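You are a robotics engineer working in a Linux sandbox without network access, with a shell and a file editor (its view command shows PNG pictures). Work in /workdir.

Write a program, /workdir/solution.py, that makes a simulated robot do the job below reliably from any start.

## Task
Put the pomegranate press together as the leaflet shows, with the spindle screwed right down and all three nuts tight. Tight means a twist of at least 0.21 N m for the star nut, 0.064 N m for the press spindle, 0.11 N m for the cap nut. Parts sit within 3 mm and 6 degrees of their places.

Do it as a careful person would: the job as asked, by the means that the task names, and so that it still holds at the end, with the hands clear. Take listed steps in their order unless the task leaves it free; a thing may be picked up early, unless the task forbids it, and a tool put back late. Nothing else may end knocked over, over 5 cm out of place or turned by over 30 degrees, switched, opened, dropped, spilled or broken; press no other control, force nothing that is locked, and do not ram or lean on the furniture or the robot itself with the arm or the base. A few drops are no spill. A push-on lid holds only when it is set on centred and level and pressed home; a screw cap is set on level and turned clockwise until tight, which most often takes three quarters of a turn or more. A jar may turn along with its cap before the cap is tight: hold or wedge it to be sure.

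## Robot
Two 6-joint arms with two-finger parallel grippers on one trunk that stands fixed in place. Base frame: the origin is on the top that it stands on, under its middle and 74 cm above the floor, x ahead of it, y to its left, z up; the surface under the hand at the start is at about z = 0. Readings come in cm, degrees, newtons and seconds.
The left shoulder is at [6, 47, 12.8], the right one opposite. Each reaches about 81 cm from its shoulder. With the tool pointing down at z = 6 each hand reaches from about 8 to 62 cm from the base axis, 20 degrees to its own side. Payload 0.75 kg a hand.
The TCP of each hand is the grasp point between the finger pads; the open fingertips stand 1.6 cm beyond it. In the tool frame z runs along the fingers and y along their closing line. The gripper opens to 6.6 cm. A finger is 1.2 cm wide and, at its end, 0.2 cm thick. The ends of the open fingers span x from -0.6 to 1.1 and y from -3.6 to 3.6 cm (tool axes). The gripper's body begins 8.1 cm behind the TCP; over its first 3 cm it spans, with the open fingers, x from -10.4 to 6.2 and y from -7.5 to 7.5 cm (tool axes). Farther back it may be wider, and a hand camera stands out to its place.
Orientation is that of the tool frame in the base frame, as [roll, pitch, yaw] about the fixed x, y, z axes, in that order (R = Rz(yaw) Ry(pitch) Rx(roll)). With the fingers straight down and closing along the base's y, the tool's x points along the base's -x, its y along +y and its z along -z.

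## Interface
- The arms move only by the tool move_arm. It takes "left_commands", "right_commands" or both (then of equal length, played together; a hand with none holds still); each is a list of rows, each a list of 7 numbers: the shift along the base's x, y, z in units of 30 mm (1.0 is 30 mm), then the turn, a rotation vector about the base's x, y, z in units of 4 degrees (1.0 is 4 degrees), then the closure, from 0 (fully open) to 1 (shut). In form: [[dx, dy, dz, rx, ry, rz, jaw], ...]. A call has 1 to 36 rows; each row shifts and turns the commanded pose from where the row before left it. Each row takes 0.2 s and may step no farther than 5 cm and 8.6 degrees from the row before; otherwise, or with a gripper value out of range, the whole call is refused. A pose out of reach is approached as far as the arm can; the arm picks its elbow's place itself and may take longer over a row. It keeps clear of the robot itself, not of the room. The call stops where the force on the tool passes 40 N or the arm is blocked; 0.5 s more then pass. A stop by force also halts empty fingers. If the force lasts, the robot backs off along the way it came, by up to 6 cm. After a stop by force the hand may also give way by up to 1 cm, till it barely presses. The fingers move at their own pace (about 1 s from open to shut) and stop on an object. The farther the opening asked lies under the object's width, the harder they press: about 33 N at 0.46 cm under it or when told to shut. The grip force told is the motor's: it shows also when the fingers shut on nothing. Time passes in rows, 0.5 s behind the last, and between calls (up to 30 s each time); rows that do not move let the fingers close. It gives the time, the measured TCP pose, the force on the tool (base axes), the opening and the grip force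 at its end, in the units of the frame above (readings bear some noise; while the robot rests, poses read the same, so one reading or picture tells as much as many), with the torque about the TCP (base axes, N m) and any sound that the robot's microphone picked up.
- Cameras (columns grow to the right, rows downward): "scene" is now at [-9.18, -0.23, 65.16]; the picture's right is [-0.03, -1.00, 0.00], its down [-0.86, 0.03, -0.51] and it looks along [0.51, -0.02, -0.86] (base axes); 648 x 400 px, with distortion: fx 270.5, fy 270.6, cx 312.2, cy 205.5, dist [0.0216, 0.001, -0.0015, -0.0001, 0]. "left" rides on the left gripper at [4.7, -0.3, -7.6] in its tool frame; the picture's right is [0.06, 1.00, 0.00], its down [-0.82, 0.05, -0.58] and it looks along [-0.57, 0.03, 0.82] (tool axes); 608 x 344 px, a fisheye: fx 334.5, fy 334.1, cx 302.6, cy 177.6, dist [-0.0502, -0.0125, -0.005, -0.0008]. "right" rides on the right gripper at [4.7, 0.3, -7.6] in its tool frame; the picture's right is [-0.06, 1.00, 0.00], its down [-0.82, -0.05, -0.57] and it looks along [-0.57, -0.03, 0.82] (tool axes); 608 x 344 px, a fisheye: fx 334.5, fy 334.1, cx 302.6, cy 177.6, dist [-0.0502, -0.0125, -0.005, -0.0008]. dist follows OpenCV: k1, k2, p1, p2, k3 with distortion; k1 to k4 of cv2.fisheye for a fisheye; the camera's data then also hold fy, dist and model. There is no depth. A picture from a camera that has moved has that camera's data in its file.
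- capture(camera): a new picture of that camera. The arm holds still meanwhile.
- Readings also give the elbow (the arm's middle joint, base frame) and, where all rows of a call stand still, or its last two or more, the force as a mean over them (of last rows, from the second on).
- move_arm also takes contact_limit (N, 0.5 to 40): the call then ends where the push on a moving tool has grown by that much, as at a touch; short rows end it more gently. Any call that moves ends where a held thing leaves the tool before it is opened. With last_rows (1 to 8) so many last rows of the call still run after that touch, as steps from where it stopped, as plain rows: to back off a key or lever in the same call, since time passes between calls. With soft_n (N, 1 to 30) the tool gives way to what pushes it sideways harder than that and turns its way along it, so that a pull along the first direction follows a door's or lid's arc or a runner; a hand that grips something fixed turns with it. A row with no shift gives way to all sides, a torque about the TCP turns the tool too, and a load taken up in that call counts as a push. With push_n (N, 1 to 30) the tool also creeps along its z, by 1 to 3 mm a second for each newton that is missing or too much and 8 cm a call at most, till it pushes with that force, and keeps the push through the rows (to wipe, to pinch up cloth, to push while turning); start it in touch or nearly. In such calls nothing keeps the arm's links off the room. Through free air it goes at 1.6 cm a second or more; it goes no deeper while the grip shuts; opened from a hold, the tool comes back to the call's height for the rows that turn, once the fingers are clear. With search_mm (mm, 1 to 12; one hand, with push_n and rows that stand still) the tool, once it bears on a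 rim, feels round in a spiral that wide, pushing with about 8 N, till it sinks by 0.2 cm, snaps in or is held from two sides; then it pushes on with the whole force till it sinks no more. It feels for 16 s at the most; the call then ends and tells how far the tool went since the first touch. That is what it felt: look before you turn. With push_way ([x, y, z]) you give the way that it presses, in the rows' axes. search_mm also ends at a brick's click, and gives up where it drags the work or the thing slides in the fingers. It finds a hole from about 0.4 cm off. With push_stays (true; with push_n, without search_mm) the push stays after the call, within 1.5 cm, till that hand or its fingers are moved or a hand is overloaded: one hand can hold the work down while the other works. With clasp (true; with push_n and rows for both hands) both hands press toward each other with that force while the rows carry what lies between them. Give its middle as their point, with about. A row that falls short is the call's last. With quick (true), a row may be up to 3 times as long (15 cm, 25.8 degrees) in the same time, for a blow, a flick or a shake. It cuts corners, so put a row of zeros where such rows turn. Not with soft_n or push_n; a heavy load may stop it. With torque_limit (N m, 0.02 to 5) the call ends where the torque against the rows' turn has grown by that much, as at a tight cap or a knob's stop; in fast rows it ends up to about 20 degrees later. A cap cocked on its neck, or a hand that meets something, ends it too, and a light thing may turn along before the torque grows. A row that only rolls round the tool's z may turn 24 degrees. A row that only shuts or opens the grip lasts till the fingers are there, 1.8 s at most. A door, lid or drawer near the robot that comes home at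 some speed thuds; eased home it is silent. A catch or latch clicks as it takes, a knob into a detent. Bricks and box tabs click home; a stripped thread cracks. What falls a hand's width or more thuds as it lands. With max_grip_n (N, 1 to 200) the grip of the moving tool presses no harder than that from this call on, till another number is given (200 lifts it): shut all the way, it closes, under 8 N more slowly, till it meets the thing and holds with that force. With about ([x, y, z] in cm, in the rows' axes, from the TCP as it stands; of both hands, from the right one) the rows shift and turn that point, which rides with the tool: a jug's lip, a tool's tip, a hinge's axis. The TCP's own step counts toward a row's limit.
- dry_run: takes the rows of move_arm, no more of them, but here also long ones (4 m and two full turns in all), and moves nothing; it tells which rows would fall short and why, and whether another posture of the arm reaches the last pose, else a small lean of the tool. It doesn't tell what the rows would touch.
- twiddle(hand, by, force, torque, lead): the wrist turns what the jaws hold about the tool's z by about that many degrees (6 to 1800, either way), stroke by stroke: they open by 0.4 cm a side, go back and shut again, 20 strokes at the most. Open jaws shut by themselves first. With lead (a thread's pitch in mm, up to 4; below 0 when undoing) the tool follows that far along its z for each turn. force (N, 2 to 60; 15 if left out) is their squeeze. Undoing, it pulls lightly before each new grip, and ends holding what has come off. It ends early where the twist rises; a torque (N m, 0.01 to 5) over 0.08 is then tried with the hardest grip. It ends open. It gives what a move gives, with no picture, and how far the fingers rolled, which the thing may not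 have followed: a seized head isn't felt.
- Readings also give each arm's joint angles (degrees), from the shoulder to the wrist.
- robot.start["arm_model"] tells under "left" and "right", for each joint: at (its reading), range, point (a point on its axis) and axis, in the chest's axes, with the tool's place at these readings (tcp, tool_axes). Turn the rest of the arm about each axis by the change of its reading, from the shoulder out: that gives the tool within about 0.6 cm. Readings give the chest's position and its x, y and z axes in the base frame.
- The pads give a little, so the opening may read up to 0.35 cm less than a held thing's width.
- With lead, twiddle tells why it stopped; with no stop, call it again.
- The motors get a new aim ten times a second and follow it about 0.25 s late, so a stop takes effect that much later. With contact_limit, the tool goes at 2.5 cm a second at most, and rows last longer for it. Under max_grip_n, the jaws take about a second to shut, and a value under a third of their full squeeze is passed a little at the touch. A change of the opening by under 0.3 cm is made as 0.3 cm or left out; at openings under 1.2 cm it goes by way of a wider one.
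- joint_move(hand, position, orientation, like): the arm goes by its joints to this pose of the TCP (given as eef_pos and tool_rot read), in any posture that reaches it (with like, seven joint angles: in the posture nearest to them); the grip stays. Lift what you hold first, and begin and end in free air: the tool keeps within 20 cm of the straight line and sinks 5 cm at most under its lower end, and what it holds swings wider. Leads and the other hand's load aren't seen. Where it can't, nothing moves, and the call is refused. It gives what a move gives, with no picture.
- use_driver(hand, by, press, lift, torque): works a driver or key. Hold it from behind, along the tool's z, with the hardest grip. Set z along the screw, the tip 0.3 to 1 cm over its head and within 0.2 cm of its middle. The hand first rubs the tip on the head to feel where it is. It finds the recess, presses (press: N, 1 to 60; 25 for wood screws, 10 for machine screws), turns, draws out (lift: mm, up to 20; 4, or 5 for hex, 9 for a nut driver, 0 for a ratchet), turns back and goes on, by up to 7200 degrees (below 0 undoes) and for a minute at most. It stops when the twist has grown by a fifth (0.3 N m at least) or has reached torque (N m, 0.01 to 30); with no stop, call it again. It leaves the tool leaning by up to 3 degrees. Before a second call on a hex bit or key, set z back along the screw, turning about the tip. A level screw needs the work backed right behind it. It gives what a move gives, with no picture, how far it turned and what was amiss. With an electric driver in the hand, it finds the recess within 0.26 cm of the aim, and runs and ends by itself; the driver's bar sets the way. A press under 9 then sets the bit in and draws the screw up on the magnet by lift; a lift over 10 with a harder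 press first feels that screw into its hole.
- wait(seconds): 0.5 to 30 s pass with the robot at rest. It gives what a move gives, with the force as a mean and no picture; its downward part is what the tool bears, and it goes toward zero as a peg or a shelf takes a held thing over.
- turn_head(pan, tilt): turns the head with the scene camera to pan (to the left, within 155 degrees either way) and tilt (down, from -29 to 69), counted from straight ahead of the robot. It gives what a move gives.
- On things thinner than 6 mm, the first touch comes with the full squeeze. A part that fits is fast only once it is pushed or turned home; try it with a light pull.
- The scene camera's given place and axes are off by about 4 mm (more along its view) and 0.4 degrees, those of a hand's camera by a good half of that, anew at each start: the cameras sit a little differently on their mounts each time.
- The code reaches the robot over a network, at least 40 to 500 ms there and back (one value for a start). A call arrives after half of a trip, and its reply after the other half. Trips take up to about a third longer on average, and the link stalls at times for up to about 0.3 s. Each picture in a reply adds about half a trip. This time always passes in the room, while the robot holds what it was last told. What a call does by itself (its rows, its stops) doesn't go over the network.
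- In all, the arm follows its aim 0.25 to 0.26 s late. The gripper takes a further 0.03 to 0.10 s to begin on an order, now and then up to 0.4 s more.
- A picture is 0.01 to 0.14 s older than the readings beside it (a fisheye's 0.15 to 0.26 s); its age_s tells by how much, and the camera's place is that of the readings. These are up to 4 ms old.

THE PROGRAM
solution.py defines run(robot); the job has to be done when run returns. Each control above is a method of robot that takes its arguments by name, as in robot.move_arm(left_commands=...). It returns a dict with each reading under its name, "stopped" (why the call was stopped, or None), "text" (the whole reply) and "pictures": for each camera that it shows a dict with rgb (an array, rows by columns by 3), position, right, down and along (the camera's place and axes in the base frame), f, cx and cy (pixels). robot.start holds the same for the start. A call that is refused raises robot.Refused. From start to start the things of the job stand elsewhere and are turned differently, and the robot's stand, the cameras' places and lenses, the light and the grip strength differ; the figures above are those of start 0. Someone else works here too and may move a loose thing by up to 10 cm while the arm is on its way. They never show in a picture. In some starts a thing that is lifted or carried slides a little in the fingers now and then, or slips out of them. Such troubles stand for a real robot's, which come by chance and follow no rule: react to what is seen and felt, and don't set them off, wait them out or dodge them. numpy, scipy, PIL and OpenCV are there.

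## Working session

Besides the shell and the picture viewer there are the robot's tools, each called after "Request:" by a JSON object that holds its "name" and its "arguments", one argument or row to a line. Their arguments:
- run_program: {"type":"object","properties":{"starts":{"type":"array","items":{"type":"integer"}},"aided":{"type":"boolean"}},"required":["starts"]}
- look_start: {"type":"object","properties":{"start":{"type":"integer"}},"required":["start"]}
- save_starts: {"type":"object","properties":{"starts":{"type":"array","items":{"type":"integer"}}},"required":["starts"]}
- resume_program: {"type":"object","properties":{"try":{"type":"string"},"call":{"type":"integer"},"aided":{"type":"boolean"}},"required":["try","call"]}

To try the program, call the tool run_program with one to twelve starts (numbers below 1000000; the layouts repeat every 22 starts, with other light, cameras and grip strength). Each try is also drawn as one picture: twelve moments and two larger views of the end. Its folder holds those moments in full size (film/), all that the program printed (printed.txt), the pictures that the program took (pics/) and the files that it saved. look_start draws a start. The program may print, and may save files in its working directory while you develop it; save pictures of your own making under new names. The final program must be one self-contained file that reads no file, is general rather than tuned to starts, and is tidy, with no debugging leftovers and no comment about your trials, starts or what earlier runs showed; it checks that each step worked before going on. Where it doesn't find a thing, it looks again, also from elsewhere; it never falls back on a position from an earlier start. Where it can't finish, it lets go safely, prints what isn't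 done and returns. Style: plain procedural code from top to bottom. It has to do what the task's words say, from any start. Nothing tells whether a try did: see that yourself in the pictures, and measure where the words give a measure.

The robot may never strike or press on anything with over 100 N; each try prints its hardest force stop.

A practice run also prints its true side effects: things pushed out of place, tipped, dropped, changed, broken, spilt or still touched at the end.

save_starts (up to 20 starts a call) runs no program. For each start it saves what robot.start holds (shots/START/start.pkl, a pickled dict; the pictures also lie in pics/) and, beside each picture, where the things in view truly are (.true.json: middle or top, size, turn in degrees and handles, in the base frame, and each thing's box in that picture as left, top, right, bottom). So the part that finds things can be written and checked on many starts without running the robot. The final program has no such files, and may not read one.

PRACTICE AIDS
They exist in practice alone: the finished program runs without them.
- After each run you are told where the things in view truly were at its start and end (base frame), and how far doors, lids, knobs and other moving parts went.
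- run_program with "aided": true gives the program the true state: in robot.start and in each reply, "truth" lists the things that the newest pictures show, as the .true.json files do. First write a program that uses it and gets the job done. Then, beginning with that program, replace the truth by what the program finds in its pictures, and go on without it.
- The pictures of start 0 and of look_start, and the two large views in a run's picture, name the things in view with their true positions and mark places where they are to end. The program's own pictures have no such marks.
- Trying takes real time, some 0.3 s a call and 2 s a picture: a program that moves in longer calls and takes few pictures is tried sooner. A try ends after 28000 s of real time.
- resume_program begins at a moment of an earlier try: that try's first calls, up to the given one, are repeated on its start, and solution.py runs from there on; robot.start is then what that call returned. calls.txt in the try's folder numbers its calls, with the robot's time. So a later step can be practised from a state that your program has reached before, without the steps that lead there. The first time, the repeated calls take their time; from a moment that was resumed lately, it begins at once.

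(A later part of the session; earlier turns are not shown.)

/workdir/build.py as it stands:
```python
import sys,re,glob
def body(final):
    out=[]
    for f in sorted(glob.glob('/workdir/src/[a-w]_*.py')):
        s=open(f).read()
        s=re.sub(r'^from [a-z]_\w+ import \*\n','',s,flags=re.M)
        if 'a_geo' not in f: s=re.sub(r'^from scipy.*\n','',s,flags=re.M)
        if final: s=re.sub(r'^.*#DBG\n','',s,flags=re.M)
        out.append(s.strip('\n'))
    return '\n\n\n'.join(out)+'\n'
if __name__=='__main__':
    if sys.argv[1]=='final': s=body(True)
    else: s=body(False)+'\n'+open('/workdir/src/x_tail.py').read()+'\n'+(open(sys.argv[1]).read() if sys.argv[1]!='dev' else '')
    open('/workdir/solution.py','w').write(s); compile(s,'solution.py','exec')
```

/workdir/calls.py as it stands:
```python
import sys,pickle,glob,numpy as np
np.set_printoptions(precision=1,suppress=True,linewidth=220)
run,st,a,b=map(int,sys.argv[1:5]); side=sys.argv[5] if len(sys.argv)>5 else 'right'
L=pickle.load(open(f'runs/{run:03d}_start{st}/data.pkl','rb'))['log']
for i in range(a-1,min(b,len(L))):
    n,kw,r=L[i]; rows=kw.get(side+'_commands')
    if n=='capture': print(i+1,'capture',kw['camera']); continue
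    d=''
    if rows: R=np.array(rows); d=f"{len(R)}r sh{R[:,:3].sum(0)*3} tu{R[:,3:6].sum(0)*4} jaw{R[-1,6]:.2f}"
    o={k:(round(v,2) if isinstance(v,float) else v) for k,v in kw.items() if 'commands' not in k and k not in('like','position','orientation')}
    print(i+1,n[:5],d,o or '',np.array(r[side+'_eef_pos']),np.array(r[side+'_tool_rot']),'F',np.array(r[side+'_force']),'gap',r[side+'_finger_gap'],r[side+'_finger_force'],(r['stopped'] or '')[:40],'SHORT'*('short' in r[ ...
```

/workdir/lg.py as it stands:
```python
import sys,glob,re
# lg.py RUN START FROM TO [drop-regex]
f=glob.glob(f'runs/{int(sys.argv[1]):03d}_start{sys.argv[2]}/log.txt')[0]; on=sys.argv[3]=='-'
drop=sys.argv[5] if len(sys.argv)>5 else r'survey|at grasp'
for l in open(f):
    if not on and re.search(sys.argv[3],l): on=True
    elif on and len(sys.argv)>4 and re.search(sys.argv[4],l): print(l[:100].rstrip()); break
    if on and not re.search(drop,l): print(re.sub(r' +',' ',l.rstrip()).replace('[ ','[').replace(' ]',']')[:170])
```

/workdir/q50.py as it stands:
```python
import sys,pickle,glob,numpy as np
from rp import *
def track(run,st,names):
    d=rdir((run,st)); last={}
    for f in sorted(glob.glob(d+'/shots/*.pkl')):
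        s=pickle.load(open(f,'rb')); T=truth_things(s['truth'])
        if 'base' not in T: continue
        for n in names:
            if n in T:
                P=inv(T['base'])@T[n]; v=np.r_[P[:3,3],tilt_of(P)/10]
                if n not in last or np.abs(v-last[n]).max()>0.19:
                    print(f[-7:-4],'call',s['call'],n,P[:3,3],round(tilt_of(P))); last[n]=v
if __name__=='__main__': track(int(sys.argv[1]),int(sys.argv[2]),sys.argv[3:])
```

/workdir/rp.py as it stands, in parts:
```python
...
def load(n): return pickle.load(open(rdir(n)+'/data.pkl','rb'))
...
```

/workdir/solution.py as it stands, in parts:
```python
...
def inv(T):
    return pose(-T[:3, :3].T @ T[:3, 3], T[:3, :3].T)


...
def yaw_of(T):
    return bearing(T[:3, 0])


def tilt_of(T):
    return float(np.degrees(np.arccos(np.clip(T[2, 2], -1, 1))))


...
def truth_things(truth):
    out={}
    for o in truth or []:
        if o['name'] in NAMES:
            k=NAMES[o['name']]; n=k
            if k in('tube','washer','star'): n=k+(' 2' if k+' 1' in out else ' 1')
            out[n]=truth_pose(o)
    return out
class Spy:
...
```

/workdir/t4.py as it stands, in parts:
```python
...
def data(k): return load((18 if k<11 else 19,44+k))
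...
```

```bash
cd /workdir && python lg.py 043 302 '== catcher' 'Trouble' | head -60; python calls.py 043 302 180 202 right; cat rp.py | head -60; cat e13.py; sed -n 1,175p src/e_parts.py | grep -n -i -E "pan|catcher|cup" 
```

```text
== catcher call 114 shot 30 t=272.1
 grasp -0.81
 calibrated left [1.74 0.63 0.92 0.98 0.79] [0.84 0.03 -0.22 -0.28 1.69 1.09 0.17 0.03 0.26 0.07 -0.13 -0.09]
 handover left 1.7 (0.24, array([17.5, -1.5]))
 look 0.46 0.89 [-0.01 -0.03 -0.04] 0
 look 0.5 0.88 [0.04 0. 0.05] 0
 look 0.47 0.85 [-0.01 0.01 0.03] 0
 gap 0.3 28.3
 held 0.48 102 [-0.03 0.07 -0.02 -0.08 0.27 -1.02]
 look 0.35 0.74 [0.51 -0.06 0.01] -1
 look 0.38 0.84 [-0.07 -0.18 0.14] 0
 look 0.34 0.74 [0.02 0.02 0.03] 0
 gap 0.33 27.8
 held 0.28 102 [0.03 0.05 0.01 2.55 -1.21 -0.38]
 line up 0.43 [0.37 0.05 1.05 1.17 -160.86 3.48]
 held 0.29 102 [-0. 0.01 0. 0.16 0.42 -0.07]
 est-true (mid) [-0.04 0.01 0.02] tilt 0.5 1.0 yaw 0.6
 down 12.1 0.13 12.09 [0.03 0.01] [0.7, 0.2, 0.5]
 held 0.31 18 [0. 0.01 -0.02 0.16 -0.23 -0.09]
 threaded 0.31 [-0.93 -0.56] 1.7 | true [0.06 -0.09 18.26] tilt 2 yaw 0 base [33.6 -11. -88.]
 down 11.4 0 11.52 [-0.03 0.1] [3.5, 8.9, -0.3]
 held 0.29 18 [-0. 0. -0. -0.09 -0.04 0.07]
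 threaded 0.29 [-1.28 -1.32] 0.5 | true [0.06 -0.01 17.73] tilt 1 yaw 0 base [33.6 -11. -88.]
 down 10.5 0.16 10.52 [0.04 0.09] [-0.1, -1.9, -1.6]
 down 8.9 0 8.99 [0.01 0.06] [3.8, 9.5, -0.4]
 down 7.3 0 7.32 [0.04 0.03] [2.5, 1.6, 0.0]
 down 5.7 0 5.75 [-0.02 -0.09] [1.7, 1.9, 1.2]
 down 4.1 0 4.13 [-0.02 0.04] [1.5, 0.3, 1.0]
 down 2.5 0 2.54 [-0.01 0.01] [0.4, 1.2, 1.3]
 down 0.9 0 1.04 [0.01 0.06] [0.9, 1.2, 0.9]
 down -0.3 0 0.08 [-0.07 -0.02] [-1.4, -0.9, 8.5]
 seated 0.36@0.04 0.26@0.08 0.12@0.44 [0.07 -0.01] | true [0.06 -0.02 6.2] tilt 0 yaw 0 base [33.6 -11. -88.]
 seated 0.00@0.00 0.00@0.60 0.00@1.20 [0. 0.] | true [3.84 -5.24 1.4] tilt 0 yaw 28 base [33.6 -11. -88.]
 seated 0.17@0.39 0.14@0.46 0.13@0.59 [-0.05 -0.01] | true [3.84 -5.24 1.4] tilt 0 yaw 28 base [33.6 -11. -88.]
 seated 0.19@-0.74 0.19@-0.45 0.15@0.79 [0.17 0.01] | true [3.84 -5.24 1.4] tilt 0 yaw 28 base [33.6 -11. -88.]
 seated 0.10@0.41 0.09@0.59 0.08@0.97 [-0.05 0.05] | true [3.84 -5.24 1.4] tilt 0 yaw 28 base [33.6 -11. -88.]
Trouble: the catcher is not on its seat.
180 move_ 5r sh[-0.  -0.   0.1] tu[ 0.5 -0.7 -0. ] jaw1.00  [31.1 -7.2 21.3] [-175.4   18.3 -140.7] F [-0.2 -0.4 -4.6] gap 0.33 27.5  
181 move_ 5r sh[-0.  -0.   0.1] tu[-0.3 -0.3  0. ] jaw1.00  [31.2 -7.2 21.4] [-175.    18.5 -140.2] F [-0.1  1.9 -2. ] gap 0.33 28.5  
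182 move_ 5r sh[-0. -0.  0.] tu[-0.1 -0.1  0.1] jaw1.00  [31.2 -7.2 21.4] [-175.    18.5 -140.3] F [ 0.4  0.5 -2.1] gap 0.33 28.1  
183 move_ 21r sh[ 0.   0.2 -2.1] tu[-2.7  1.6  0.1] jaw1.00  [31.2 -7.3 20.4] [-174.4   16.8 -139.9] F [0.7 0.2 0.5] gap 0.33 28.2  
184 capture right
185 move_ 5r sh[ 0.1 -0.5  1.2] tu[ 4.  -2.  -0.5] jaw1.00  [31.3 -7.4 19.9] [-175.2   18.7 -140.6] F [ 3.5  8.9 -0.3] gap 0.33 28.4  
186 capture right
187 move_ 21r sh[-0.1  0.5 -2.8] tu[-3.4  2.   0.5] jaw1.00  [31.2 -7.4 18.8] [-174.7   17.2 -140.2] F [-0.1 -1.9 -1.6] gap 0.3 28.0  
188 move_ 7r sh[ 0.1 -0.4  0.3] tu[ 3.3 -2.  -0.5] jaw1.00  [31.2 -7.4 17.3] [-175.5   18.6 -140.4] F [ 3.8  9.5 -0.4] gap 0.3 28.1  
189 move_ 8r sh[-0.1  0.4 -3.6] tu[-2.1  1.1  0.3] jaw1.00  [31.2 -7.4 15.7] [-175.6   18.7 -140.6] F [2.5 1.6 0. ] gap 0.3 28.0  
190 move_ 8r sh[ 0.   0.  -1.6] tu[-0.  0.  0.] jaw1.00  [31.3 -7.3 14.1] [-175.6   18.7 -140.7] F [1.7 1.9 1.2] gap 0.3 28.1  
191 move_ 8r sh[ 0.  -0.  -1.6] tu[-0.  0. -0.] jaw1.00  [31.3 -7.4 12.5] [-175.3   18.6 -140.7] F [1.5 0.3 1. ] gap 0.3 27.7  
192 move_ 8r sh[ 0.1 -0.1 -1.6] tu[-0.   0.  -0.1] jaw1.00  [31.3 -7.4 10.9] [-175.3   18.6 -140.7] F [0.4 1.2 1.3] gap 0.3 27.9  
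193 move_ 8r sh[ 0.1 -0.  -1.6] tu[-0.   0.  -0.1] jaw1.00  [31.2 -7.5  9.4] [-175.3   18.6 -140.6] F [0.9 1.2 0.9] gap 0.3 27.9  
194 move_ 7r sh[-0.   0.  -1.2] tu[-0.   0.   0.1] jaw1.00  [31.3 -7.4  8.4] [-175.4   19.  -140.6] F [-1.4 -0.9  8.5] gap 0.3 27.8  
195 move_ 1r sh[0.1 0.2 1.6] tu[ 1.6 -0.8  0.1] jaw1.00  [31.3 -7.4  8.4] [-175.3   19.  -140.7] F [-0.4  0.5 -1.4] gap 0.3 28.4  
196 move_ 2r sh[0. 0. 0.] tu[0. 0. 0.] jaw0.75 {'max_grip_n': 200} [31.3 -7.4  8.4] [-175.3   19.  -140.7] F [ 1.9  4.2 -1. ] gap 1.63 0.1  
197 move_ 9r sh[-0.  -0.1  3. ] tu[-0.1 -0.  -0.1] jaw0.75  [31.3 -7.4 11.7] [-175.5   19.3 -140.8] F [-0.1 -1.3 -0.7] gap 1.63 0.2  
198 capture right
199 capture right
200 move_ 10r sh[-8.6 -7.7  0.6] tu[-13.5  15.4  28.2] jaw0.75  [ 22.9 -15.2  12.7] [ 179.9    0.1 -112.9] F [-0.5  0.5 -0.3] gap 1.63 0.1  
201 capture right
202 move_ 16r sh[7.2 0.6 2.6] tu[-8.  11.8 69.5] jaw0.75  [ 30.1 -14.3  15.1] [168.   -2.8 -42.5] F [3.  4.  2.3] gap 1.63 0.0  
import sys,pickle,glob
exec(open('/workdir/build.py').read().split("if __name__")[0])
exec(body(False)); exec(open('/workdir/src/x_tail.py').read())
def rdir(n): return glob.glob(f'/workdir/runs/{n:03d}_*' if isinstance(n,int) else f'/workdir/runs/{n[0]:03d}_start{n[1]}')[0]
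def load(n): return pickle.load(open(rdir(n)+'/data.pkl','rb'))
def state(n,name): return thaw(open(rdir(n)+f'/state_{name}.pkl','rb').read())
def shot(n,i):
    "job (as it was when the picture was taken), view and record of a recorded picture"
    s=pickle.load(open(rdir(n)+f'/shots/{i:03d}.pkl','rb')); p=s['pic']; p['rgb']=cv2.imdecode(p['rgb'],1); job=thaw(s['job'])
    job.robot=Record(capture=lambda camera:{'pictures':{camera:p}},truth=s['truth'],known=truth_things(s['truth']))
    v=make_view(p,frame(shifted(camera_pose(p),job.head_shift))) if s['cam']=='scene' else hand_view(job,job.arms[s['cam']])
    return job,v,s
from mt import mont
def over(view,bodies,solids=(),sc=1.5,crop=False,tag=''):
    im=cv2.resize((255*(view.rgb[:,:,::-1]/255.)**.75).astype(np.uint8),None,fx=sc,fy=sc,interpolation=cv2.INTER_CUBIC); P=[]
    for b in bodies:
        e=visible_edges(view,b,list(bodies)+list(solids))
        if not len(e.index): continue
        find_edges(e,2); w=edge_errors(e,1.0)[2]; P.append((e.pixels+.5)*sc-.5)
        for p,ww in zip(P[-1],w): cv2.circle(im,tuple(np.round(p*16).astype(int)),16,(0,255,0) if ww>.15 else (255,0,255),-1,cv2.LINE_AA,4)
    if crop and P:
        P=np.vstack(P); a=np.maximum(P.min(0)-25,0).astype(int); b=(P.max(0)+25).astype(int); im=im[a[1]:b[1],a[0]:b[0]]
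    im=im[::-1,::-1].copy() if view.lens.fisheye else im
    cv2.putText(im,str(tag),(4,16),0,.6,(0,255,255),1); return im
def dimfit(sights,P,Sg,reaches=(4,3,2,2,1.5)):
    "bodies with .make(P) are rebuilt; frames with sigma are free"
    keys=list(Sg); P0=dict(P); free=[]
    for view,bodies,_ in sights:
        for f in chain(view.camera)+[g for b in bodies for g in chain(b)]:
            if f.sigma.any() and not any(f is g for g in free): free.append(f)
    allb={id(b):b for _,bs,os_ in sights for b in bs+os_ if hasattr(b,'make')}
    sigma=np.r_[np.maximum(np.concatenate([f.sigma for f in free]),1e-5),[Sg[k] for k in keys]]
    for reach in reaches:
      for tol in reach*np.array([.6,.4]):
        made={}
        for b in allb.values():
            if b.make not in made: made[b.make]=[b.make(P)]+[b.make({**P,k:P[k]+.01}) for k in keys]
            b.shape=made[b.make][0]
        H=np.diag(sigma**-2.); pull=H@np.r_[np.concatenate([as_six(inv(f.prior)@f.T) for f in free]),[P[k]-P0[k] for k in keys]]
        for view,bodies,others in sights:
            for b in bodies:
                e=visible_edges(view,b,bodies+others)
                if not len(e.index): continue
                find_edges(e,reach); placed,err,w,g=edge_errors(e,tol); J=edge_jacobian(e,placed,g,free); K=np.zeros((len(err),len(keys)))
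                if hasattr(b,'make'):
                    T=world(b); eye=apply(inv(T),world(view.camera)[:3,3])
                    for j,sh in enumerate(made[b.make][1:]): K[:,j]=(((edges_seen_from(sh,eye)[0][e.index]-e.points)@T[:3,:3].T)*g).sum(1)/.01
                J=np.c_[J,K]; W=J.T*w/tol**2; H+=W@J; pull+=W@err
        st=np.linalg.solve(H,-pull)
        for i,f in enumerate(free): f.T=f.T@from_six(st[6*i:6*i+6])
        for j,k in enumerate(keys): P[k]+=st[6*len(free)+j]
    sd=np.sqrt(np.diag(np.linalg.inv(H)))[6*len(free):]
    print({k:f'{P[k]:.3f}~{s:.3f}' for k,s in zip(keys,sd)})
search=_search
def truly(*a): return ""
def exp(robot):
    L=pickle.load(open('/workdir/runs/041_start277/data.pkl','rb'))['log']
    def show(tag):
        T=truth_things(robot.capture(camera='scene')['truth'])
        print(tag,{n:((inv(T['base'])@T[n])[:3,3].round(2).tolist(),round(tilt_of(T[n]))) for n in('cup','catcher','pan') if n in T}, T['base'][:3,3],round(tilt_of(T['base']),1),round(yaw_of(T['base'])))
    show('start')
    for k in range(203,210):
        name,kw,_=L[k-1]
        r=getattr(robot,name)(**kw); show(f"{k} {r['right_force']}")
def run(robot):
    robot=Spy(robot); exp(robot)
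5:CUP_RING = (0.0, -8.4)
46:    add_ring(shape, 2.6, 1.7, CUP_RING)
60:def pan_shape():
150:    "cup": turned([(0, 0), (2.39, 0), (2.39, 4), (2.13, 4), (2.08, 0.38), (0, 0.38)],
152:    "catcher": turned([(0, 0), (1.7, 0), (1.9, 1.8), (2.71, 1.8), (2.71, 2), (1.82, 2), (1.52, 0.28), (0, 0.28)],
154:    "pan": pan_shape(),
173:ROUND = ("cup", "catcher", "disc", "basket", "plunger", "tube", "washer", "cap")
```

```bash
cd /workdir && sed -n 1,175p src/e_parts.py | sed -n 36,85p; cat > e14.py <<'EOF'
def exp(robot):
    L=pickle.load(open('/workdir/runs/043_start302/data.pkl','rb'))['log']
    def show(tag):
        T=truth_things(robot.capture(camera='scene')['truth'])
        print(tag,{n:((inv(T['base'])@T[n])[:3,3].round(2).tolist(),round(tilt_of(T[n]))) for n in('cup','catcher','pan') if n in T}, T['base'][:3,3],round(tilt_of(T['base']),1),round(yaw_of(T['base'])))
    show('start')
    for k in range(187,198):
        name,kw,_=L[k-1]
        r=getattr(robot,name)(**kw); show(f"{k} {r['right_force']} {r['right_eef_pos']}")
def run(robot):
    robot=Spy(robot); exp(robot)
EOF
python build.py e14.py; tail -5 solution.py; head -3 runs/043_start302/calls.txt; sed -n 184,190p runs/043_start302/calls.txt | cut -c1-150
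```

```text
        add_side(shape, *wall, count=count)
    shape.posts = [(0, 0, max(r for r, _ in profile), max(z for _, z in profile))]
    return shape


def base_shape():
    shape = turned([(3.4, 1.4), (2.5, 2.2), (2.5, 5.2), (3.2, 6.1), (3.2, 6.2), (0, 6.2)], [(3.2, 6.2, 48)])
    outline = rounded([(8.96, 5.1), (-8.96, 5.1), (-8.96, -3.98), (-3.58, -11.91), (3.58, -11.91), (8.96, -3.98)], 2.0)
    add_hull(shape, [(*xy, z) for xy in outline * 0.985 for z in (0, 1.28)])
    add_loop(shape, outline, 1.345)
    add_ring(shape, 2.6, 1.7, CUP_RING)
    shape.posts += [(0, -7.5, 5, 1.7)] + [(x, y, 5, 1.4) for x in (-4.6, 4.6) for y in (-3, 1.2)]
    rod = [(1.3, 1.4), (1, 2.4), (1, 6.2), (0.39, 6.2), (0.39, 18.8), (0.27, ROD_TOP), (0, ROD_TOP)]
    for x in RODS:
        add_lathe(shape, rod, (x, 0))
        add_ring(shape, 1, 6.21, (x, 0), 20)
        add_ring(shape, 0.27, ROD_TOP, (x, 0), 10)
        add_side(shape, 1, 2.7, 1, 6, (x, 0), 6)
        add_side(shape, 0.395, 6.5, 0.395, 17.2, (x, 0), 24)
        add_side(shape, 0.4, 17.5, 0.4, 18.7, (x, 0), 6)
        shape.posts += [(x, 0, 1, 6.2), (x, 0, 0.4, ROD_TOP)]
    return shape


def pan_shape():
    shape = turned([(0, 0), (4.68, 0), (4.68, 1.6), (4.44, 1.6), (4.42, 0.42), (0.28, 0.42), (0.28, 1.25), (0, 1.25)],
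                   [(4.68, 1.6, 64), (4.44, 1.6, 64), (4.32, 0.42, 48), (4.68, 0, 48), (0.18, 1.28, 8)],
                   [(4.68, 0, 4.68, 1.6, 4), (0.28, 0.42, 0.28, 1.1, 3)])
    for x in RODS:
        side = np.sign(x)
        add_block(shape, (4.55 * side, 8.2 * side), (-1.28, 1.28), (0, 0.42), (10, 8))
        add_ring(shape, 0.47, 0.42, (x, 0), 20)
        add_block(shape, (0.53 * side, 0.74 * side), (-4.7, -7.75), (0, 1.16), (0, 10))
        shape.posts.append((x, 0, 1.7, 0.45))
    shape.posts += [(0, -5.5, 1, 1.2), (0, -7, 1, 1.2)]
    return shape


def bar_shape():
    shape = new_shape()
    add_block(shape, (-8.2, 8.2), (-1.6, 1.6), (0, 1.8), (60, 14), foot=True)
    for x, radius in ((RODS[0], 0.475), (0, 0.68), (RODS[1], 0.475)):
        add_ring(shape, radius, 1.8, (x, 0), 24)
    shape.posts = [(x, 0, 1.8, 1.8) for x in np.linspace(-6.8, 6.8, 9)]
    return shape


def rack_shape():
    shape = turned([(1.29, 0.8), (1.29, 3), (0.62, 3), (0.62, 0.8)], [(1.29, 3, 32), (0.62, 3, 20), (1.29, 0.8, 24)],
                   [(1.29, 0.8, 1.29, 3, 5)])
    for k in range(187,198):
        name,kw,_=L[k-1]
        r=getattr(robot,name)(**kw); show(f"{k} {r['right_force']} {r['right_eef_pos']}")
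def run(robot):
    robot=Spy(robot); exp(robot)
1 0.8 s joint_move
2 8.3 s move_arm
3 9.2 s joint_move
184 435.6 s capture
185 437.5 s move_arm
186 437.7 s capture
187 442.8 s move_arm
188 444.8 s move_arm
189 447.1 s move_arm
190 449.4 s move_arm
```

Request:
{"name": "resume_program", "arguments": {
  "try": "043_start302",
  "call": 186,
  "aided": true
}}

```text
start 302: the program ran to its end; ended at 466 s after 23 calls; force stops 0; side effects: none; picture: runs/044_start302/film.png
truly, at the start (base frame, cm): press base middle [32.0, -6.1, 9.5], turned -93.0 degrees; juice cup middle [17.9, -15.3, 2.0], turned 14.0 degrees; seed catcher middle [51.1, -45.8, 1.0], turned -8.0 degrees; juice pan middle [34.2, 13.1, 0.8], turned -179.0 degrees; drain disc middle [10.2, 25.2, 0.6], turned -34.0 degrees; press basket middle [17.4, 14.0, 2.8], turned 107.0 degrees; press plunger middle [34.5, 26.9, 2.9], turned 16.0 degrees; spacer tube middle [48.7, -17.6, 5.3], turned -89.0 degrees; spacer tube middle [48.8, -22.6, 5.3], turned -89.0 degrees; crossbar middle [22.7, -31.4, 0.9], turned 58.0 degrees; washer middle [49.0, -33.4, 1.7], turned -89.0 degrees; washer middle [49.0, -38.0, 1.7], turned -89.0 degrees; hand grip middle [23.4, -44.5, 0.6], turned 177.0 degrees; star nut middle [37.2, -33.6, 0.9], turned -5.0 degrees; star nut middle [36.6, -39.2, 0.9], turned -27.0 degrees; press spindle middle [52.9, -29.9, 1.3], turned -44.0 degrees
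truly, at the end (base frame, cm): press base middle [30.2, -11.1, 9.5], turned -88.0 degrees; juice cup middle [25.1, -11.3, 3.4], turned 151.0 degrees; seed catcher middle [28.3, -14.0, 3.2], turned -73.0 degrees; juice pan middle [32.0, -11.1, 7.0], turned -88.0 degrees; drain disc middle [10.2, 25.2, 0.6], turned -34.0 degrees; press basket middle [17.4, 14.0, 2.8], turned 107.0 degrees; press plunger middle [34.5, 26.9, 2.9], turned 16.0 degrees; spacer tube middle [48.7, -17.6, 5.3], turned -89.0 degrees; spacer tube middle [48.8, -22.6, 5.3], turned -89.0 degrees; crossbar middle [22.7, -31.4, 0.9], turned 58.0 degrees; washer middle [49.0, -33.4, 1.7], turned -89.0 degrees; washer middle [49.0, -38.0, 1.7], turned -89.0 degrees; hand grip middle [23.4, -44.5, 0.6], turned 177.0 degrees; star nut middle [37.2, -33.6, 0.9], turned -5.0 degrees; star nut middle [36.6, -39.2, 0.9], turned -27.0 degrees; press spindle middle [52.9, -29.9, 1.3], turned -44.0 degrees
start {'cup': ([0.03, -8.4, 1.4], 0), 'catcher': ([0.03, -8.4, 3.7], 0), 'pan': ([0.06, -0.01, 17.73], 1)} [ 33.6  -10.98   0.  ] 0.0 -88
187 [-0.3, -2.3, -2.7] [31.24, -7.33, 18.76] {'cup': ([0.02, -8.5, 1.4], 0), 'catcher': ([2.65, -4.71, 2.51], 46), 'pan': ([0.06, -0.11, 16.63], 1)} [ 33.6  -10.98   0.  ] 0.0 -88
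188 [3.2, 9.8, -1.0] [31.27, -7.41, 17.34] {'cup': ([0.02, -8.5, 1.4], 0), 'catcher': ([2.65, -4.71, 2.51], 46), 'pan': ([0.06, 0.02, 15.18], 3)} [ 33.6  -10.98   0.  ] 0.0 -88
189 [1.3, 0.5, 1.6] [31.24, -7.43, 15.65] {'cup': ([0.02, -8.5, 1.4], 0), 'catcher': ([2.65, -4.71, 2.51], 46), 'pan': ([0.06, 0.02, 13.48], 3)} [ 33.6  -10.98   0.  ] 0.0 -88
190 [1.8, 0.9, 0.9] [31.26, -7.34, 14.08] {'cup': ([0.02, -8.5, 1.4], 0), 'catcher': ([2.65, -4.71, 2.51], 46), 'pan': ([0.06, 0.02, 11.88], 3)} [ 33.6  -10.98   0.  ] 0.0 -88
191 [0.4, 0.7, 1.8] [31.26, -7.35, 12.47] {'cup': ([0.02, -8.5, 1.4], 0), 'catcher': ([2.65, -4.71, 2.51], 46), 'pan': ([0.06, 0.02, 10.28], 3)} [ 33.6  -10.98   0.  ] 0.0 -88
192 [1.3, 1.6, 0.6] [31.24, -7.38, 10.9] {'cup': ([0.02, -8.5, 1.4], 0), 'catcher': ([2.65, -4.71, 2.51], 46), 'pan': ([0.06, 0.02, 8.68], 3)} [ 33.6  -10.98   0.  ] 0.0 -88
193 [0.7, 1.5, 1.1] [31.23, -7.39, 9.32] {'cup': ([0.02, -8.5, 1.4], 0), 'catcher': ([2.65, -4.71, 2.51], 46), 'pan': ([0.06, 0.02, 7.08], 3)} [ 33.6  -10.98   0.  ] 0.0 -88
194 [-1.3, -1.0, 9.5] [31.31, -7.35, 8.41] {'cup': ([0.02, -8.5, 1.4], 0), 'catcher': ([2.65, -4.72, 2.49], 45), 'pan': ([-0.04, 0.01, 6.26], 2)} [ 33.6  -10.98   0.  ] 0.0 -88
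195 [1.3, 1.6, -1.7] [31.32, -7.35, 8.41] {'cup': ([0.02, -8.5, 1.4], 0), 'catcher': ([2.65, -4.72, 2.49], 45), 'pan': ([0.09, -0.01, 6.23], 1)} [ 33.6  -10.98   0.  ] 0.0 -88
196 [0.3, -1.0, -1.5] [31.27, -7.44, 8.45] {'cup': ([0.02, -8.5, 1.4], 0), 'catcher': ([2.65, -4.72, 2.49], 45), 'pan': ([0.06, -0.02, 6.2], 0)} [ 33.6  -10.98   0.  ] 0.0 -88
197 [-0.4, -1.2, -0.9] [31.33, -7.47, 11.78] {'cup': ([0.02, -8.5, 1.4], 0), 'catcher': ([2.65, -4.72, 2.49], 45), 'pan': ([0.06, -0.02, 6.2], 0)} [ 33.6  -10.98   0.  ] 0.0 -88
```

```bash
cd /workdir && cat > e15.py <<'EOF'
def exp(robot):
    L=pickle.load(open('/workdir/runs/043_start302/data.pkl','rb'))['log']
    def show(tag):
        r=robot.capture(camera='scene'); T=truth_things(r['truth'])
        print(tag,{n:((inv(T['base'])@T[n])[:3,3].round(2).tolist(),round(tilt_of(T[n]))) for n in('cup','catcher','pan') if n in T}, T['base'][:3,3],round(tilt_of(T['base']),1),round(yaw_of(T['base'])))
    show('start')
    name,kw,_=L[186]
    for k,row in enumerate(kw['right_commands']):
        r=robot.move_arm(right_commands=[row]); show(f"{k} {np.round(row,2)} {r['right_force']} {r['right_eef_pos']}")
def run(robot):
    robot=Spy(robot); exp(robot)
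EOF
python build.py e15.py; for s in 277 279; do grep -n -E "^Trouble|^  \? |!!" runs/041_start$s/log.txt | head -8; done
```

```text
324:Trouble: the spindle is not where it was seen.
325:  ? call 743 shot 156 t 1591.5 est [ 70.74 -41.88   1.3 ] [([63.2, -40.8, 1.3], 90)]
361:Trouble: the spindle is not to be found.
362:  ? call 812 shot 188 t 1782.1 est [ 50.17 -32.66   2.08] [([63.2, -40.8, 1.3], 90)]
401:Trouble: the spindle is not to be found.
402:  ? call 899 shot 223 t 2042.1 est [ 70.51 -42.05   1.3 ] [([63.2, -40.8, 1.3], 90)]
441:Trouble: the spindle is not to be found.
442:  ? call 976 shot 258 t 2250.7 est [ 50.52 -33.1    2.08] [([63.2, -40.8, 1.3], 90)]
44:Trouble: the pan is not where it was seen.
45:  ? call 116 shot 36 t 322.2 est [35.75 18.6  -0.02] [([34.6, 13.6, 0.0], 0)]
```

Request:
{"name": "resume_program", "arguments": {
  "try": "043_start302",
  "call": 186,
  "aided": true
}}

```text
start 302: the program ran to its end; ended at 462 s after 43 calls; force stops 0; side effects: press pan is still touched; picture: runs/045_start302/film.png
truly, at the start (base frame, cm): press base middle [32.0, -6.1, 9.5], turned -93.0 degrees; juice cup middle [17.9, -15.3, 2.0], turned 14.0 degrees; seed catcher middle [51.1, -45.8, 1.0], turned -8.0 degrees; juice pan middle [34.2, 13.1, 0.8], turned -179.0 degrees; drain disc middle [10.2, 25.2, 0.6], turned -34.0 degrees; press basket middle [17.4, 14.0, 2.8], turned 107.0 degrees; press plunger middle [34.5, 26.9, 2.9], turned 16.0 degrees; spacer tube middle [48.7, -17.6, 5.3], turned -89.0 degrees; spacer tube middle [48.8, -22.6, 5.3], turned -89.0 degrees; crossbar middle [22.7, -31.4, 0.9], turned 58.0 degrees; washer middle [49.0, -33.4, 1.7], turned -89.0 degrees; washer middle [49.0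, -38.0, 1.7], turned -89.0 degrees; hand grip middle [23.4, -44.5, 0.6], turned 177.0 degrees; star nut middle [37.2, -33.6, 0.9], turned -5.0 degrees; star nut middle [36.6, -39.2, 0.9], turned -27.0 degrees; press spindle middle [52.9, -29.9, 1.3], turned -44.0 degrees
truly, at the end (base frame, cm): press base middle [30.2, -11.1, 9.5], turned -88.0 degrees; juice cup middle [25.1, -11.3, 3.4], turned 151.0 degrees; seed catcher middle [28.7, -14.8, 2.4], turned -45.0 degrees; juice pan middle [31.9, -11.1, 17.3], turned -88.0 degrees; drain disc middle [10.2, 25.2, 0.6], turned -34.0 degrees; press basket middle [17.4, 14.0, 2.8], turned 107.0 degrees; press plunger middle [34.5, 26.9, 2.9], turned 16.0 degrees; spacer tube middle [48.8, -22.6, 5.3], turned -89.0 degrees; crossbar middle [22.7, -31.4, 0.9], turned 58.0 degrees; washer middle [49.0, -38.0, 1.7], turned -89.0 degrees; hand grip middle [23.4, -44.5, 0.6], turned 177.0 degrees; star nut middle [37.2, -33.6, 0.9], turned -5.0 degrees; star nut middle [36.6, -39.2, 0.9], turned -27.0 degrees; cap nut middle [36.6, -46.5, 0.9], turned 102.0 degrees; tasting pick middle [40.3, 53.4, 4.3], turned -90.0 degrees; tasting pick middle [40.3, 48.9, 4.3], turned -90.0 degrees
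 ([0.02, -8.5, 1.4], 0), 'catcher': ([3.65, -5.03, 1.4], 0), 'pan': ([0.09, 0.01, 17.16], 2)} [ 33.6  -10.98   0.  ] 0.0 -88
10 [-0.06  0.05 -0.03  0.03  0.12  0.19  1.  ] [-1.4, -4.4, -0.8] [31.33, -7.23, 19.36] {'cup': ([0.02, -8.5, 1.4], 0), 'catcher': ([3.65, -5.03, 1.4], 0), 'pan': ([-0.03, 0.11, 17.16], 2)} [ 33.6  -10.98   0.  ] 0.0 -88
11 [-0.04  0.02 -0.03 -0.03  0.08  0.15  1.  ] [1.2, -0.4, 1.3] [31.34, -7.26, 19.29] {'cup': ([0.02, -8.5, 1.4], 0), 'catcher': ([3.65, -5.03, 1.4], 0), 'pan': ([-0.03, 0.11, 17.16], 2)} [ 33.6  -10.98   0.  ] 0.0 -88
12 [-0.05 -0.04 -0.04 -0.1   0.13  0.    1.  ] [-0.8, -1.4, 0.7] [31.28, -7.24, 19.23] {'cup': ([0.02, -8.5, 1.4], 0), 'catcher': ([3.65, -5.03, 1.4], 0), 'pan': ([-0.04, 0.01, 17.06], 2)} [ 33.6  -10.98   0.  ] 0.0 -88
13 [-0.01 -0.02 -0.03  0.01  0.07 -0.24  1.  ] [0.0, -2.5, -1.6] [31.24, -7.26, 19.18] {'cup': ([0.02, -8.5, 1.4], 0), 'catcher': ([3.65, -5.03, 1.4], 0), 'pan': ([-0.04, -0.09, 16.96], 2)} [ 33.6  -10.98   0.  ] 0.0 -88
14 [ 0.06 -0.04 -0.01 -0.06 -0.1  -0.19  1.  ] [0.6, -0.6, -0.2] [31.28, -7.38, 19.1] {'cup': ([0.02, -8.5, 1.4], 0), 'catcher': ([3.65, -5.03, 1.4], 0), 'pan': ([0.06, 0.01, 16.96], 2)} [ 33.6  -10.98   0.  ] 0.0 -88
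15 [ 0.04  0.   -0.01  0.03 -0.05 -0.17  1.  ] [0.1, 0.7, -0.9] [31.28, -7.37, 19.08] {'cup': ([0.02, -8.5, 1.4], 0), 'catcher': ([3.65, -5.03, 1.4], 0), 'pan': ([0.06, 0.01, 16.96], 2)} [ 33.6  -10.98   0.  ] 0.0 -88
16 [ 0.04  0.03 -0.    0.07 -0.07 -0.04  1.  ] [0.2, 0.8, 0.9] [31.33, -7.27, 18.93] {'cup': ([0.02, -8.5, 1.4], 0), 'catcher': ([3.65, -5.03, 1.4], 0), 'pan': ([-0.01, 0.01, 16.76], 2)} [ 33.6  -10.98   0.  ] 0.0 -88
17 [-0.02  0.02 -0.02 -0.04  0.02  0.2   1.  ] [-1.9, -2.0, -1.1] [31.33, -7.25, 18.88] {'cup': ([0.02, -8.5, 1.4], 0), 'catcher': ([3.65, -5.03, 1.4], 0), 'pan': ([-0.01, 0.01, 16.76], 2)} [ 33.6  -10.98   0.  ] 0.0 -88
18 [-0.07 -0.03 -0.05 -0.13  0.15  0.16  1.  ] [-1.3, -3.1, -1.3] [31.23, -7.32, 18.73] {'cup': ([0.02, -8.5, 1.4], 0), 'catcher': ([3.65, -5.03, 1.4], 0), 'pan': ([0.06, -0.09, 16.56], 2)} [ 33.6  -10.98   0.  ] 0.0 -88
19 [0. 0. 0. 0. 0. 0. 1.] [0.2, -1.5, -1.8] [31.23, -7.33, 18.71] {'cup': ([0.02, -8.5, 1.4], 0), 'catcher': ([3.65, -5.03, 1.4], 0), 'pan': ([0.06, -0.09, 16.56], 2)} [ 33.6  -10.98   0.  ] 0.0 -88
20 [0. 0. 0. 0. 0. 0. 1.] [0.1, -1.3, -0.9] [31.23, -7.33, 18.69] {'cup': ([0.02, -8.5, 1.4], 0), 'catcher': ([3.65, -5.03, 1.4], 0), 'pan': ([0.06, -0.09, 16.56], 2)} [ 33.6  -10.98   0.  ] 0.0 -88
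```

```bash
cd /workdir && cut -c1-230 runs/045_start302/printed.txt | head -11; grep -n -B3 -A3 "catcher" runs/041_start277/log.txt | sed -n 1,10p; python q50.py 041 277 cup catcher | head -20; python q50.py 041 279 cup catcher | head -20
```

```text
start {'cup': ([0.03, -8.4, 1.4], 0), 'catcher': ([0.03, -8.4, 3.7], 0), 'pan': ([0.06, -0.01, 17.73], 1)} [ 33.6  -10.98   0.  ] 0.0 -88
0 [ 0.    0.16 -0.56 -0.45  0.26  0.1   1.  ] [-1.4, -1.3, -1.1] [31.27, -7.33, 19.85] {'cup': ([0.02, -8.5, 1.4], 0), 'catcher': ([3.65, -5.03, 1.4], 0), 'pan': ([0.06, -0.01, 17.63], 1)} [ 33.6  -10.98   0.  ] 0.0 -88
1 [-0.01  0.03 -0.01  0.03  0.03  0.05  1.  ] [-1.1, -1.9, -1.5] [31.25, -7.36, 19.83] {'cup': ([0.02, -8.5, 1.4], 0), 'catcher': ([3.65, -5.03, 1.4], 0), 'pan': ([0.06, -0.01, 17.63], 1)} [ 33.6  -10.98   0.  ] 0.0 -88
2 [-0.01  0.   -0.02 -0.08 -0.    0.19  1.  ] [0.3, 0.0, 1.0] [31.23, -7.34, 19.8] {'cup': ([0.02, -8.5, 1.4], 0), 'catcher': ([3.65, -5.03, 1.4], 0), 'pan': ([0.06, -0.01, 17.63], 1)} [ 33.6  -10.98   0.  ] 0.0 -88
3 [-0.02  0.01 -0.02 -0.02  0.03  0.09  1.  ] [-1.4, -5.0, -1.3] [31.22, -7.32, 19.76] {'cup': ([0.02, -8.5, 1.4], 0), 'catcher': ([3.65, -5.03, 1.4], 0), 'pan': ([-0.04, -0.0, 17.53], 1)} [ 33.6  -10.98   0.  ] 0.0 -88
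4 [-0.03 -0.02 -0.03 -0.02  0.1  -0.19  1.  ] [-0.3, -2.5, -0.3] [31.21, -7.31, 19.75] {'cup': ([0.02, -8.5, 1.4], 0), 'catcher': ([3.65, -5.03, 1.4], 0), 'pan': ([-0.04, -0.1, 17.43], 1)} [ 33.6  -10.98   0.  ] 0.0 -88
5 [ 0.01 -0.03 -0.02 -0.03  0.02 -0.17  1.  ] [0.3, -0.7, 2.1] [31.21, -7.31, 19.73] {'cup': ([0.02, -8.5, 1.4], 0), 'catcher': ([3.65, -5.03, 1.4], 0), 'pan': ([-0.04, -0.09, 17.46], 2)} [ 33.6  -10.98   0.  ] 0.0 -88
6 [ 0.05 -0.03 -0.01 -0.04 -0.07 -0.19  1.  ] [-1.6, -0.6, -1.2] [31.24, -7.42, 19.48] {'cup': ([0.02, -8.5, 1.4], 0), 'catcher': ([3.65, -5.03, 1.4], 0), 'pan': ([0.06, -0.09, 17.26], 2)} [ 33.6  -10.98   0.  ] 0.0 -88
7 [ 0.03 -0.02 -0.01 -0.02 -0.05 -0.12  1.  ] [0.0, 0.6, -1.6] [31.28, -7.41, 19.51] {'cup': ([0.02, -8.5, 1.4], 0), 'catcher': ([3.65, -5.03, 1.4], 0), 'pan': ([0.06, 0.01, 17.26], 2)} [ 33.6  -10.98   0.  ] 0.0 -88
8 [ 0.05  0.04  0.    0.05 -0.11  0.08  1.  ] [-2.3, -2.5, -0.8] [31.34, -7.35, 19.42] {'cup': ([0.02, -8.5, 1.4], 0), 'catcher': ([3.65, -5.03, 1.4], 0), 'pan': ([0.09, 0.01, 17.26], 2)} [ 33.6  -10.98   0.  ] 0.0 -88
9 [ 0.01  0.02 -0.01 -0.05 -0.05  0.22  1.  ] [-2.7, -4.1, -2.3] [31.32, -7.36, 19.36] {'cup': ([0.02, -8.5, 1.4], 0), 'catcher': ([3.65, -5.03, 1.4], 0), 'pan': ([0.09, 0.01, 17.16], 2)} [ 33.6  -10.98   0.  ] 0.0 -88
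1:  survey {'disc': 0.52, 'catcher': 0.66, 'cup': 0.37, 'star 1': 0.43, 'star 2': 0.43, 'cap': 0.34, 'basket': 0.35, 'grip': 0.37, 'plunger': 0.44} ['spindle']
2-  calibrated right [1.34 1.35 1.82 1.97 1.81 1.36 2.1 ] [-0.58 -0.09  0.04  0.11  1.86 -0.05  0.33 -0.35 -0.05 -0.35 -0.01  0.03]
3-  head again [-0.01 -0.  ] [-0.28 -0.16]
4-  sweep ['spindle'] {'spindle': 0.16}
--
45-  est-true (mid) [-0.06 -0.05  0.13] tilt 0.3 0.0 yaw 
46-   centred [ 0.   -0.03 -0.19 -0.12 -0.38 -0.11] [ 0.01 -0.  ]
47-  seated 0.39@0.07 0.31@0.09 0.14@0.53 [-0.03  0.09] | true [ 0.08 -8.32  3.7 ] tilt 0 yaw 165 base [ 36.5  -9.4 -78. ]
48:== catcher call 112 shot 33 t=266.4
49-  grasp -9
000 call 6 cup [ 13.25 -20.43   0.  ] 0
000 call 6 catcher [  4.96 -19.99   0.  ] 0
023 call 75 cup [ 0.19 -8.43  3.  ] 1
024 call 77 cup [ 0.29 -8.45  2.1 ] 1
025 call 81 cup [ 0.06 -8.42  1.4 ] 0
030 call 98 catcher [ 0.17 -8.36  7.  ] 1
031 call 100 catcher [ 0.2  -8.25  5.8 ] 0
032 call 106 catcher [ 0.18 -8.34  3.7 ] 0
058 call 210 catcher [ 0.4  -9.78  5.52] 47
000 call 6 cup [-6.13 10.27  0.  ] 0
000 call 6 catcher [20.64 -7.46  0.  ] 0
016 call 52 cup [ 0.03 -8.49  3.9 ] 1
017 call 54 cup [-0.26 -8.49  2.3 ] 0
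018 call 60 cup [ 0.03 -8.42  1.7 ] 0
019 call 66 cup [-0.07 -8.44  1.4 ] 0
023 call 80 catcher [-0.17 -8.48  6.6 ] 1
024 call 82 catcher [-0.05 -8.56  5.8 ] 1
025 call 86 catcher [ 0.05 -8.52  3.7 ] 0
055 call 196 cup [ 0.19 -8.27  1.71] 7
055 call 196 catcher [ 0.24 -8.69  3.91] 7
194 call 1016 catcher [ 0.03 -8.62  3.91] 6
```

```bash
cd /workdir && ls runs | tail -20 | tr '\n' ' '; cut -c1-250 runs/042*/printed.txt | head -12; python calls.py 041 277 198 210 right | cut -c1-170; python lg.py 041 279 '== catcher' '== pan' | tail -22; python calls.py 041 279 176 197 right | cut -c1-170
```

```text
041_start279 041_start280 041_start282 041_start284 041_start285 042_start277 043_start265 043_start269 043_start277 043_start284 043_start293 043_start294 043_start298 043_start299 043_start301 043_start302 043_start304 043_start306 044_start302 045_start302 start {'cup': ([-0.02, -8.3, 1.4], 0), 'catcher': ([0.08, -8.32, 3.7], 0), 'pan': ([0.08, 0.0, 6.2], 0)} [36.53 -9.39  0.  ] 0.0 -78
203 [3.0, 2.8, 1.9] {'cup': ([-0.02, -8.3, 1.4], 0), 'catcher': ([0.08, -8.32, 3.7], 0), 'pan': ([0.08, 0.0, 6.2], 0)} [36.53 -9.39  0.  ] 0.0 -78
204 [5.1, 5.2, 0.3] {'cup': ([0.08, -8.32, 1.4], 0), 'catcher': ([0.08, -8.32, 3.7], 0), 'pan': ([0.08, 0.0, 6.2], 0)} [36.53 -9.39  0.  ] 0.0 -78
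205 [4.8, 4.1, -0.7] {'cup': ([0.08, -8.32, 1.4], 0), 'catcher': ([0.08, -8.32, 3.7], 0), 'pan': ([0.08, 0.0, 6.2], 0)} [36.53 -9.39  0.  ] 0.0 -78
206 [8.7, 13.1, 0.4] {'cup': ([0.03, -8.34, 1.4], 0), 'catcher': ([0.07, -8.25, 3.7], 0), 'pan': ([0.08, 0.08, 6.2], 0)} [35.17 -9.78  0.  ] 0.0 -69
207 [5.2, 6.0, 0.2] {'cup': ([0.03, -8.34, 1.4], 0), 'catcher': ([0.07, -8.25, 3.7], 0), 'pan': ([0.08, 0.08, 6.2], 0)} [35.17 -9.78  0.  ] 0.0 -69
208 [2.8, 2.7, -1.3] {'cup': ([0.03, -8.34, 1.4], 0), 'catcher': ([0.07, -8.25, 3.7], 0), 'pan': ([0.08, 0.08, 6.2], 0)} [35.17 -9.78  0.  ] 0.0 -69
209 [0.5, 0.1, 0.0] {'cup': ([0.03, -8.34, 1.4], 0), 'catcher': ([0.07, -8.25, 3.7], 0), 'pan': ([0.08, 0.08, 6.2], 0)} [35.17 -9.78  0.  ] 0.0 -69
198 move_ 8r sh[-7.8 -8.9  0.2] tu[-14.8  14.1  16.5] jaw0.75  [ 25.3 -14.8  13. ] [-179.8    1.9 -121.4] F [ 0.8  0.3 -1.8] gap 1.62 0.2  
199 capture right
200 move_ 2r sh[0. 0. 0.] tu[0. 0. 0.] jaw0.52 {'max_grip_n': 200} [ 25.2 -14.8  13. ] [-179.8    1.9 -121.4] F [ 0.4 -0.9 -0.8] gap 3.21 0.0  
201 move_ 30r sh[ 9.5 12.1  9.4] tu[38.2 -3.2 54.1] jaw0.52  [35.2 -2.2 21.2] [-179.1   34.9  -63.1] F [5.6 5.7 2.8] gap 3.21 0.1  
202 capture right
203 move_ 23r sh[  0.2  -0.  -11.5] tu[ 0.1 -0.3  0. ] jaw0.52  [35.  -2.6 10.1] [-177.9   34.9  -62.4] F [4.1 4.  0.2] gap 3.21 0.1  
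204 move_ 2r sh[0. 0. 0.] tu[0. 0. 0.] jaw1.00 {'max_grip_n': 200} [35.1 -2.5 10.1] [-177.7   35.   -62.5] F [3.9 5.7 0.2] gap 0.73 33.3  
205 move_ 2r sh[0. 0. 0.] tu[0. 0. 0.] jaw1.00 {'max_grip_n': 200} [35.1 -2.5 10.1] [-177.7   35.   -62.5] F [4.8 5.  0.2] gap 0.73 33.0  
206 move_ 18r sh[-2.3 -1.1 -0.1] tu[ 0. -0.  0.] jaw1.00  [32.7 -3.3 10.1] [-177.4   35.2  -62.5] F [ 8.  13.2 -0.4] gap 0.76 32.3  
207 move_ 1r sh[0.1 0.3 0.1] tu[ 0.4 -0.5 -0.5] jaw1.00  [32.7 -3.3 10.1] [-177.5   35.2  -62.7] F [3.3 5.3 1.1] gap 0.76 32.9  
208 move_ 2r sh[0. 0. 0.] tu[0. 0. 0.] jaw0.52 {'max_grip_n': 200} [32.6 -3.4  9.8] [-177.6   35.1  -62.8] F [ 4.8  4.3 -0.4] gap 3.16 0.1  
209 move_ 24r sh[-0.3 -0.2 11.7] tu[ 0.2  0.3 -0.1] jaw0.52  [32.6 -3.4 21.9] [-177.5   35.1  -62.7] F [-0.5 -0.5  0.5] gap 3.16 0.1  
210 capture right
 held 0.35 102 [-0.02 0.06 -0.02 2.47 -0.02 -0.89]
 line up 0.49 [0.42 0.06 1.07 1.85 -160.25 3.24]
 held 0.37 102 [0. 0. -0. 0.11 0.06 -0.09]
 est-true (mid) [-0.11 0.15 0.08] tilt 0.2 1.0 yaw 0.8
 down 12.1 0.13 12.32 [-0.05 -0.07] [0.7, 0.1, 1.2]
 held 0.36 18 [0.01 0.01 -0.02 -0.32 -2.83 -0.07]
 threaded 0.36 [-0.51 -0.44] 2.2 | true [-0.06 -0.06 18.38] tilt 3 yaw -1 base [31.2 -7. -103.]
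 down 11.4 0 11.21 [-0.04 0.09] [4.3, 9.3, 1.1]
 held 0.38 18 [-0.02 -0.01 0.02 0.13 -0.89 0.29]
 threaded 0.38 [-1.39 -1.74] 3.5 | true [0.13 0. 17.41] tilt 4 yaw -1 base [31.2 -7. -103.]
 down 10.5 0.16 10.63 [-0.1 -0.05] [-2.1, -5.7, -2.3]
 down 8.9 0 8.72 [-0.05 -0.05] [4.1, 8.6, 0.6]
 down 7.3 0 7.43 [-0.03 -0.06] [2.0, 1.2, 1.8]
 down 5.7 0 5.92 [-0.04 -0.09] [1.0, 0.8, 1.5]
 down 4.1 0 4.25 [-0.04 -0.04] [0.5, 1.9, 1.3]
 down 2.5 0 2.68 [-0.03 -0.05] [-0.2, 0.5, 0.9]
 down 0.9 0 1.19 [0.01 -0.05] [1.3, 1.6, 1.3]
 down -0.3 0 0.16 [-0.02 -0.09] [0.1, 1.5, 3.6]
 seated 0.39@0.05 0.24@0.16 0.11@1.26 [-0.09 -0.02] | true [0.01 0.02 6.2] tilt 0 yaw -1 base [31.2 -7. -103.]
 seated 0.00@0.00 0.00@0.60 0.00@1.20 [0. 0.] | true [0.05 -8.52 3.7] tilt 0 yaw 156 base [31.2 -7. -103.]
 seated 0.52@-0.05 0.42@0.00 0.18@0.33 [0.07 -0.18] | true [0.05 -8.52 3.7] tilt 0 yaw 156 base [31.2 -7. -103.]
== pan call 185 shot 53 t=508.9
176 move_ 8r sh[-0.   0.  -1.6] tu[-0.  -0.  -0.1] jaw1.00  [30.1 -3.2 10.9] [-178.6   17.5 -164. ] F [-0.2  0.5  0.9] gap 0.31 25.9  
177 move_ 8r sh[ 0.   0.  -1.6] tu[-0.  -0.  -0.1] jaw1.00  [30.1 -3.3  9.4] [-178.7   17.6 -164. ] F [1.3 1.6 1.3] gap 0.31 26.2  
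178 move_ 7r sh[ 0.   0.  -1.2] tu[-0.  -0.  -0.1] jaw1.00  [30.1 -3.2  8.4] [-178.9   17.7 -164. ] F [0.1 1.5 3.6] gap 0.31 25.9  
179 move_ 1r sh[0.2 0.2 1.5] tu[ 1.6 -0.3  0.1] jaw1.00  [30.1 -3.2  8.4] [-178.9   17.8 -164. ] F [ 1.2  2.5 -0.6] gap 0.31 25.7  
180 move_ 2r sh[0. 0. 0.] tu[0. 0. 0.] jaw0.75 {'max_grip_n': 200} [30.1 -3.2  8.4] [-178.9   17.8 -164. ] F [ 1.2  2.4 -1.1] gap 1.6 0.0  
181 move_ 9r sh[-0.1 -0.1  3. ] tu[ 0.1 -0.   0.2] jaw0.75  [30.1 -3.1 11.6] [-179.3   17.9 -163.7] F [-0.2 -1.9 -1.2] gap 1.6 0.0  
182 capture right
183 capture right
184 move_ 14r sh[-9.9 -8.   3.3] tu[-11.2  16.3  48.9] jaw0.75  [ 20.3 -11.2  15.3] [ 177.9   -0.9 -114.6] F [-1.6 -1.3 -3.3] gap 1.6 0.2  
185 capture right
186 move_ 2r sh[0. 0. 0.] tu[0. 0. 0.] jaw0.52 {'max_grip_n': 200} [ 20.3 -11.2  15.3] [ 177.8   -0.8 -114.8] F [ 1.8  1.7 -1.1] gap 3.2 0.0  
187 move_ 30r sh[12.8 10.1  7.5] tu[42.2  1.  49.2] jaw0.52  [33.4 -0.8 22.1] [177.8  36.8 -61.1] F [ 0.8  1.6 -0.5] gap 3.2 0.0  
188 capture right
189 move_ 24r sh[  0.2   0.4 -11.7] tu[ 0.   0.  -0.4] jaw0.52  [33.2 -0.7 10.9] [178.4  36.9 -60.9] F [-1.4 -0.2  0.5] gap 3.2 0.2  
190 move_ 2r sh[0. 0. 0.] tu[0. 0. 0.] jaw1.00 {'max_grip_n': 200} [33.2 -0.6 10.9] [178.1  36.9 -61.2] F [1.7 2.3 0.1] gap 0.75 26.4  
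191 move_ 2r sh[0. 0. 0.] tu[0. 0. 0.] jaw1.00 {'max_grip_n': 200} [33.2 -0.6 10.9] [178.1  36.9 -61.2] F [ 1.3  1.4 -0.2] gap 0.75 25.9  
192 move_ 25r sh[-2.3 -3.3 -0.4] tu[-0.2  0.2 -0.2] jaw1.00  [31.3 -3.7 10.9] [178.7  37.8 -62.2] F [ 8.2 13.2  0.6] gap 0.75 26.1  
193 move_ 1r sh[0.3 0.2 0.2] tu[ 0.9 -0.2 -0.9] jaw1.00  [31.3 -3.7 10.9] [178.7  37.7 -62.3] F [5.4 6.1 4.1] gap 0.75 25.5  
194 move_ 2r sh[0. 0. 0.] tu[0. 0. 0.] jaw0.52 {'max_grip_n': 200} [31.2 -3.7 10.8] [178.5  37.6 -62.4] F [3.6 3.4 0.7] gap 3.26 0.0  
195 move_ 24r sh[-0.4 -0.4 11.8] tu[-0.3 -0.   0.7] jaw0.52  [31.  -4.1 22.7] [178.7  37.1 -61.4] F [0.3 0.9 0.1] gap 3.26 0.1  
196 capture right
197 move_ 28r sh[ -4.3 -49.8   3.8] tu[ -35.9   24.8 -134.3] jaw0.52  [ 26.5 -53.9  27.2] [177.9  -0.3 159.8] F [ 0.   0.2 -0.9] gap 3.26 0.1  
```

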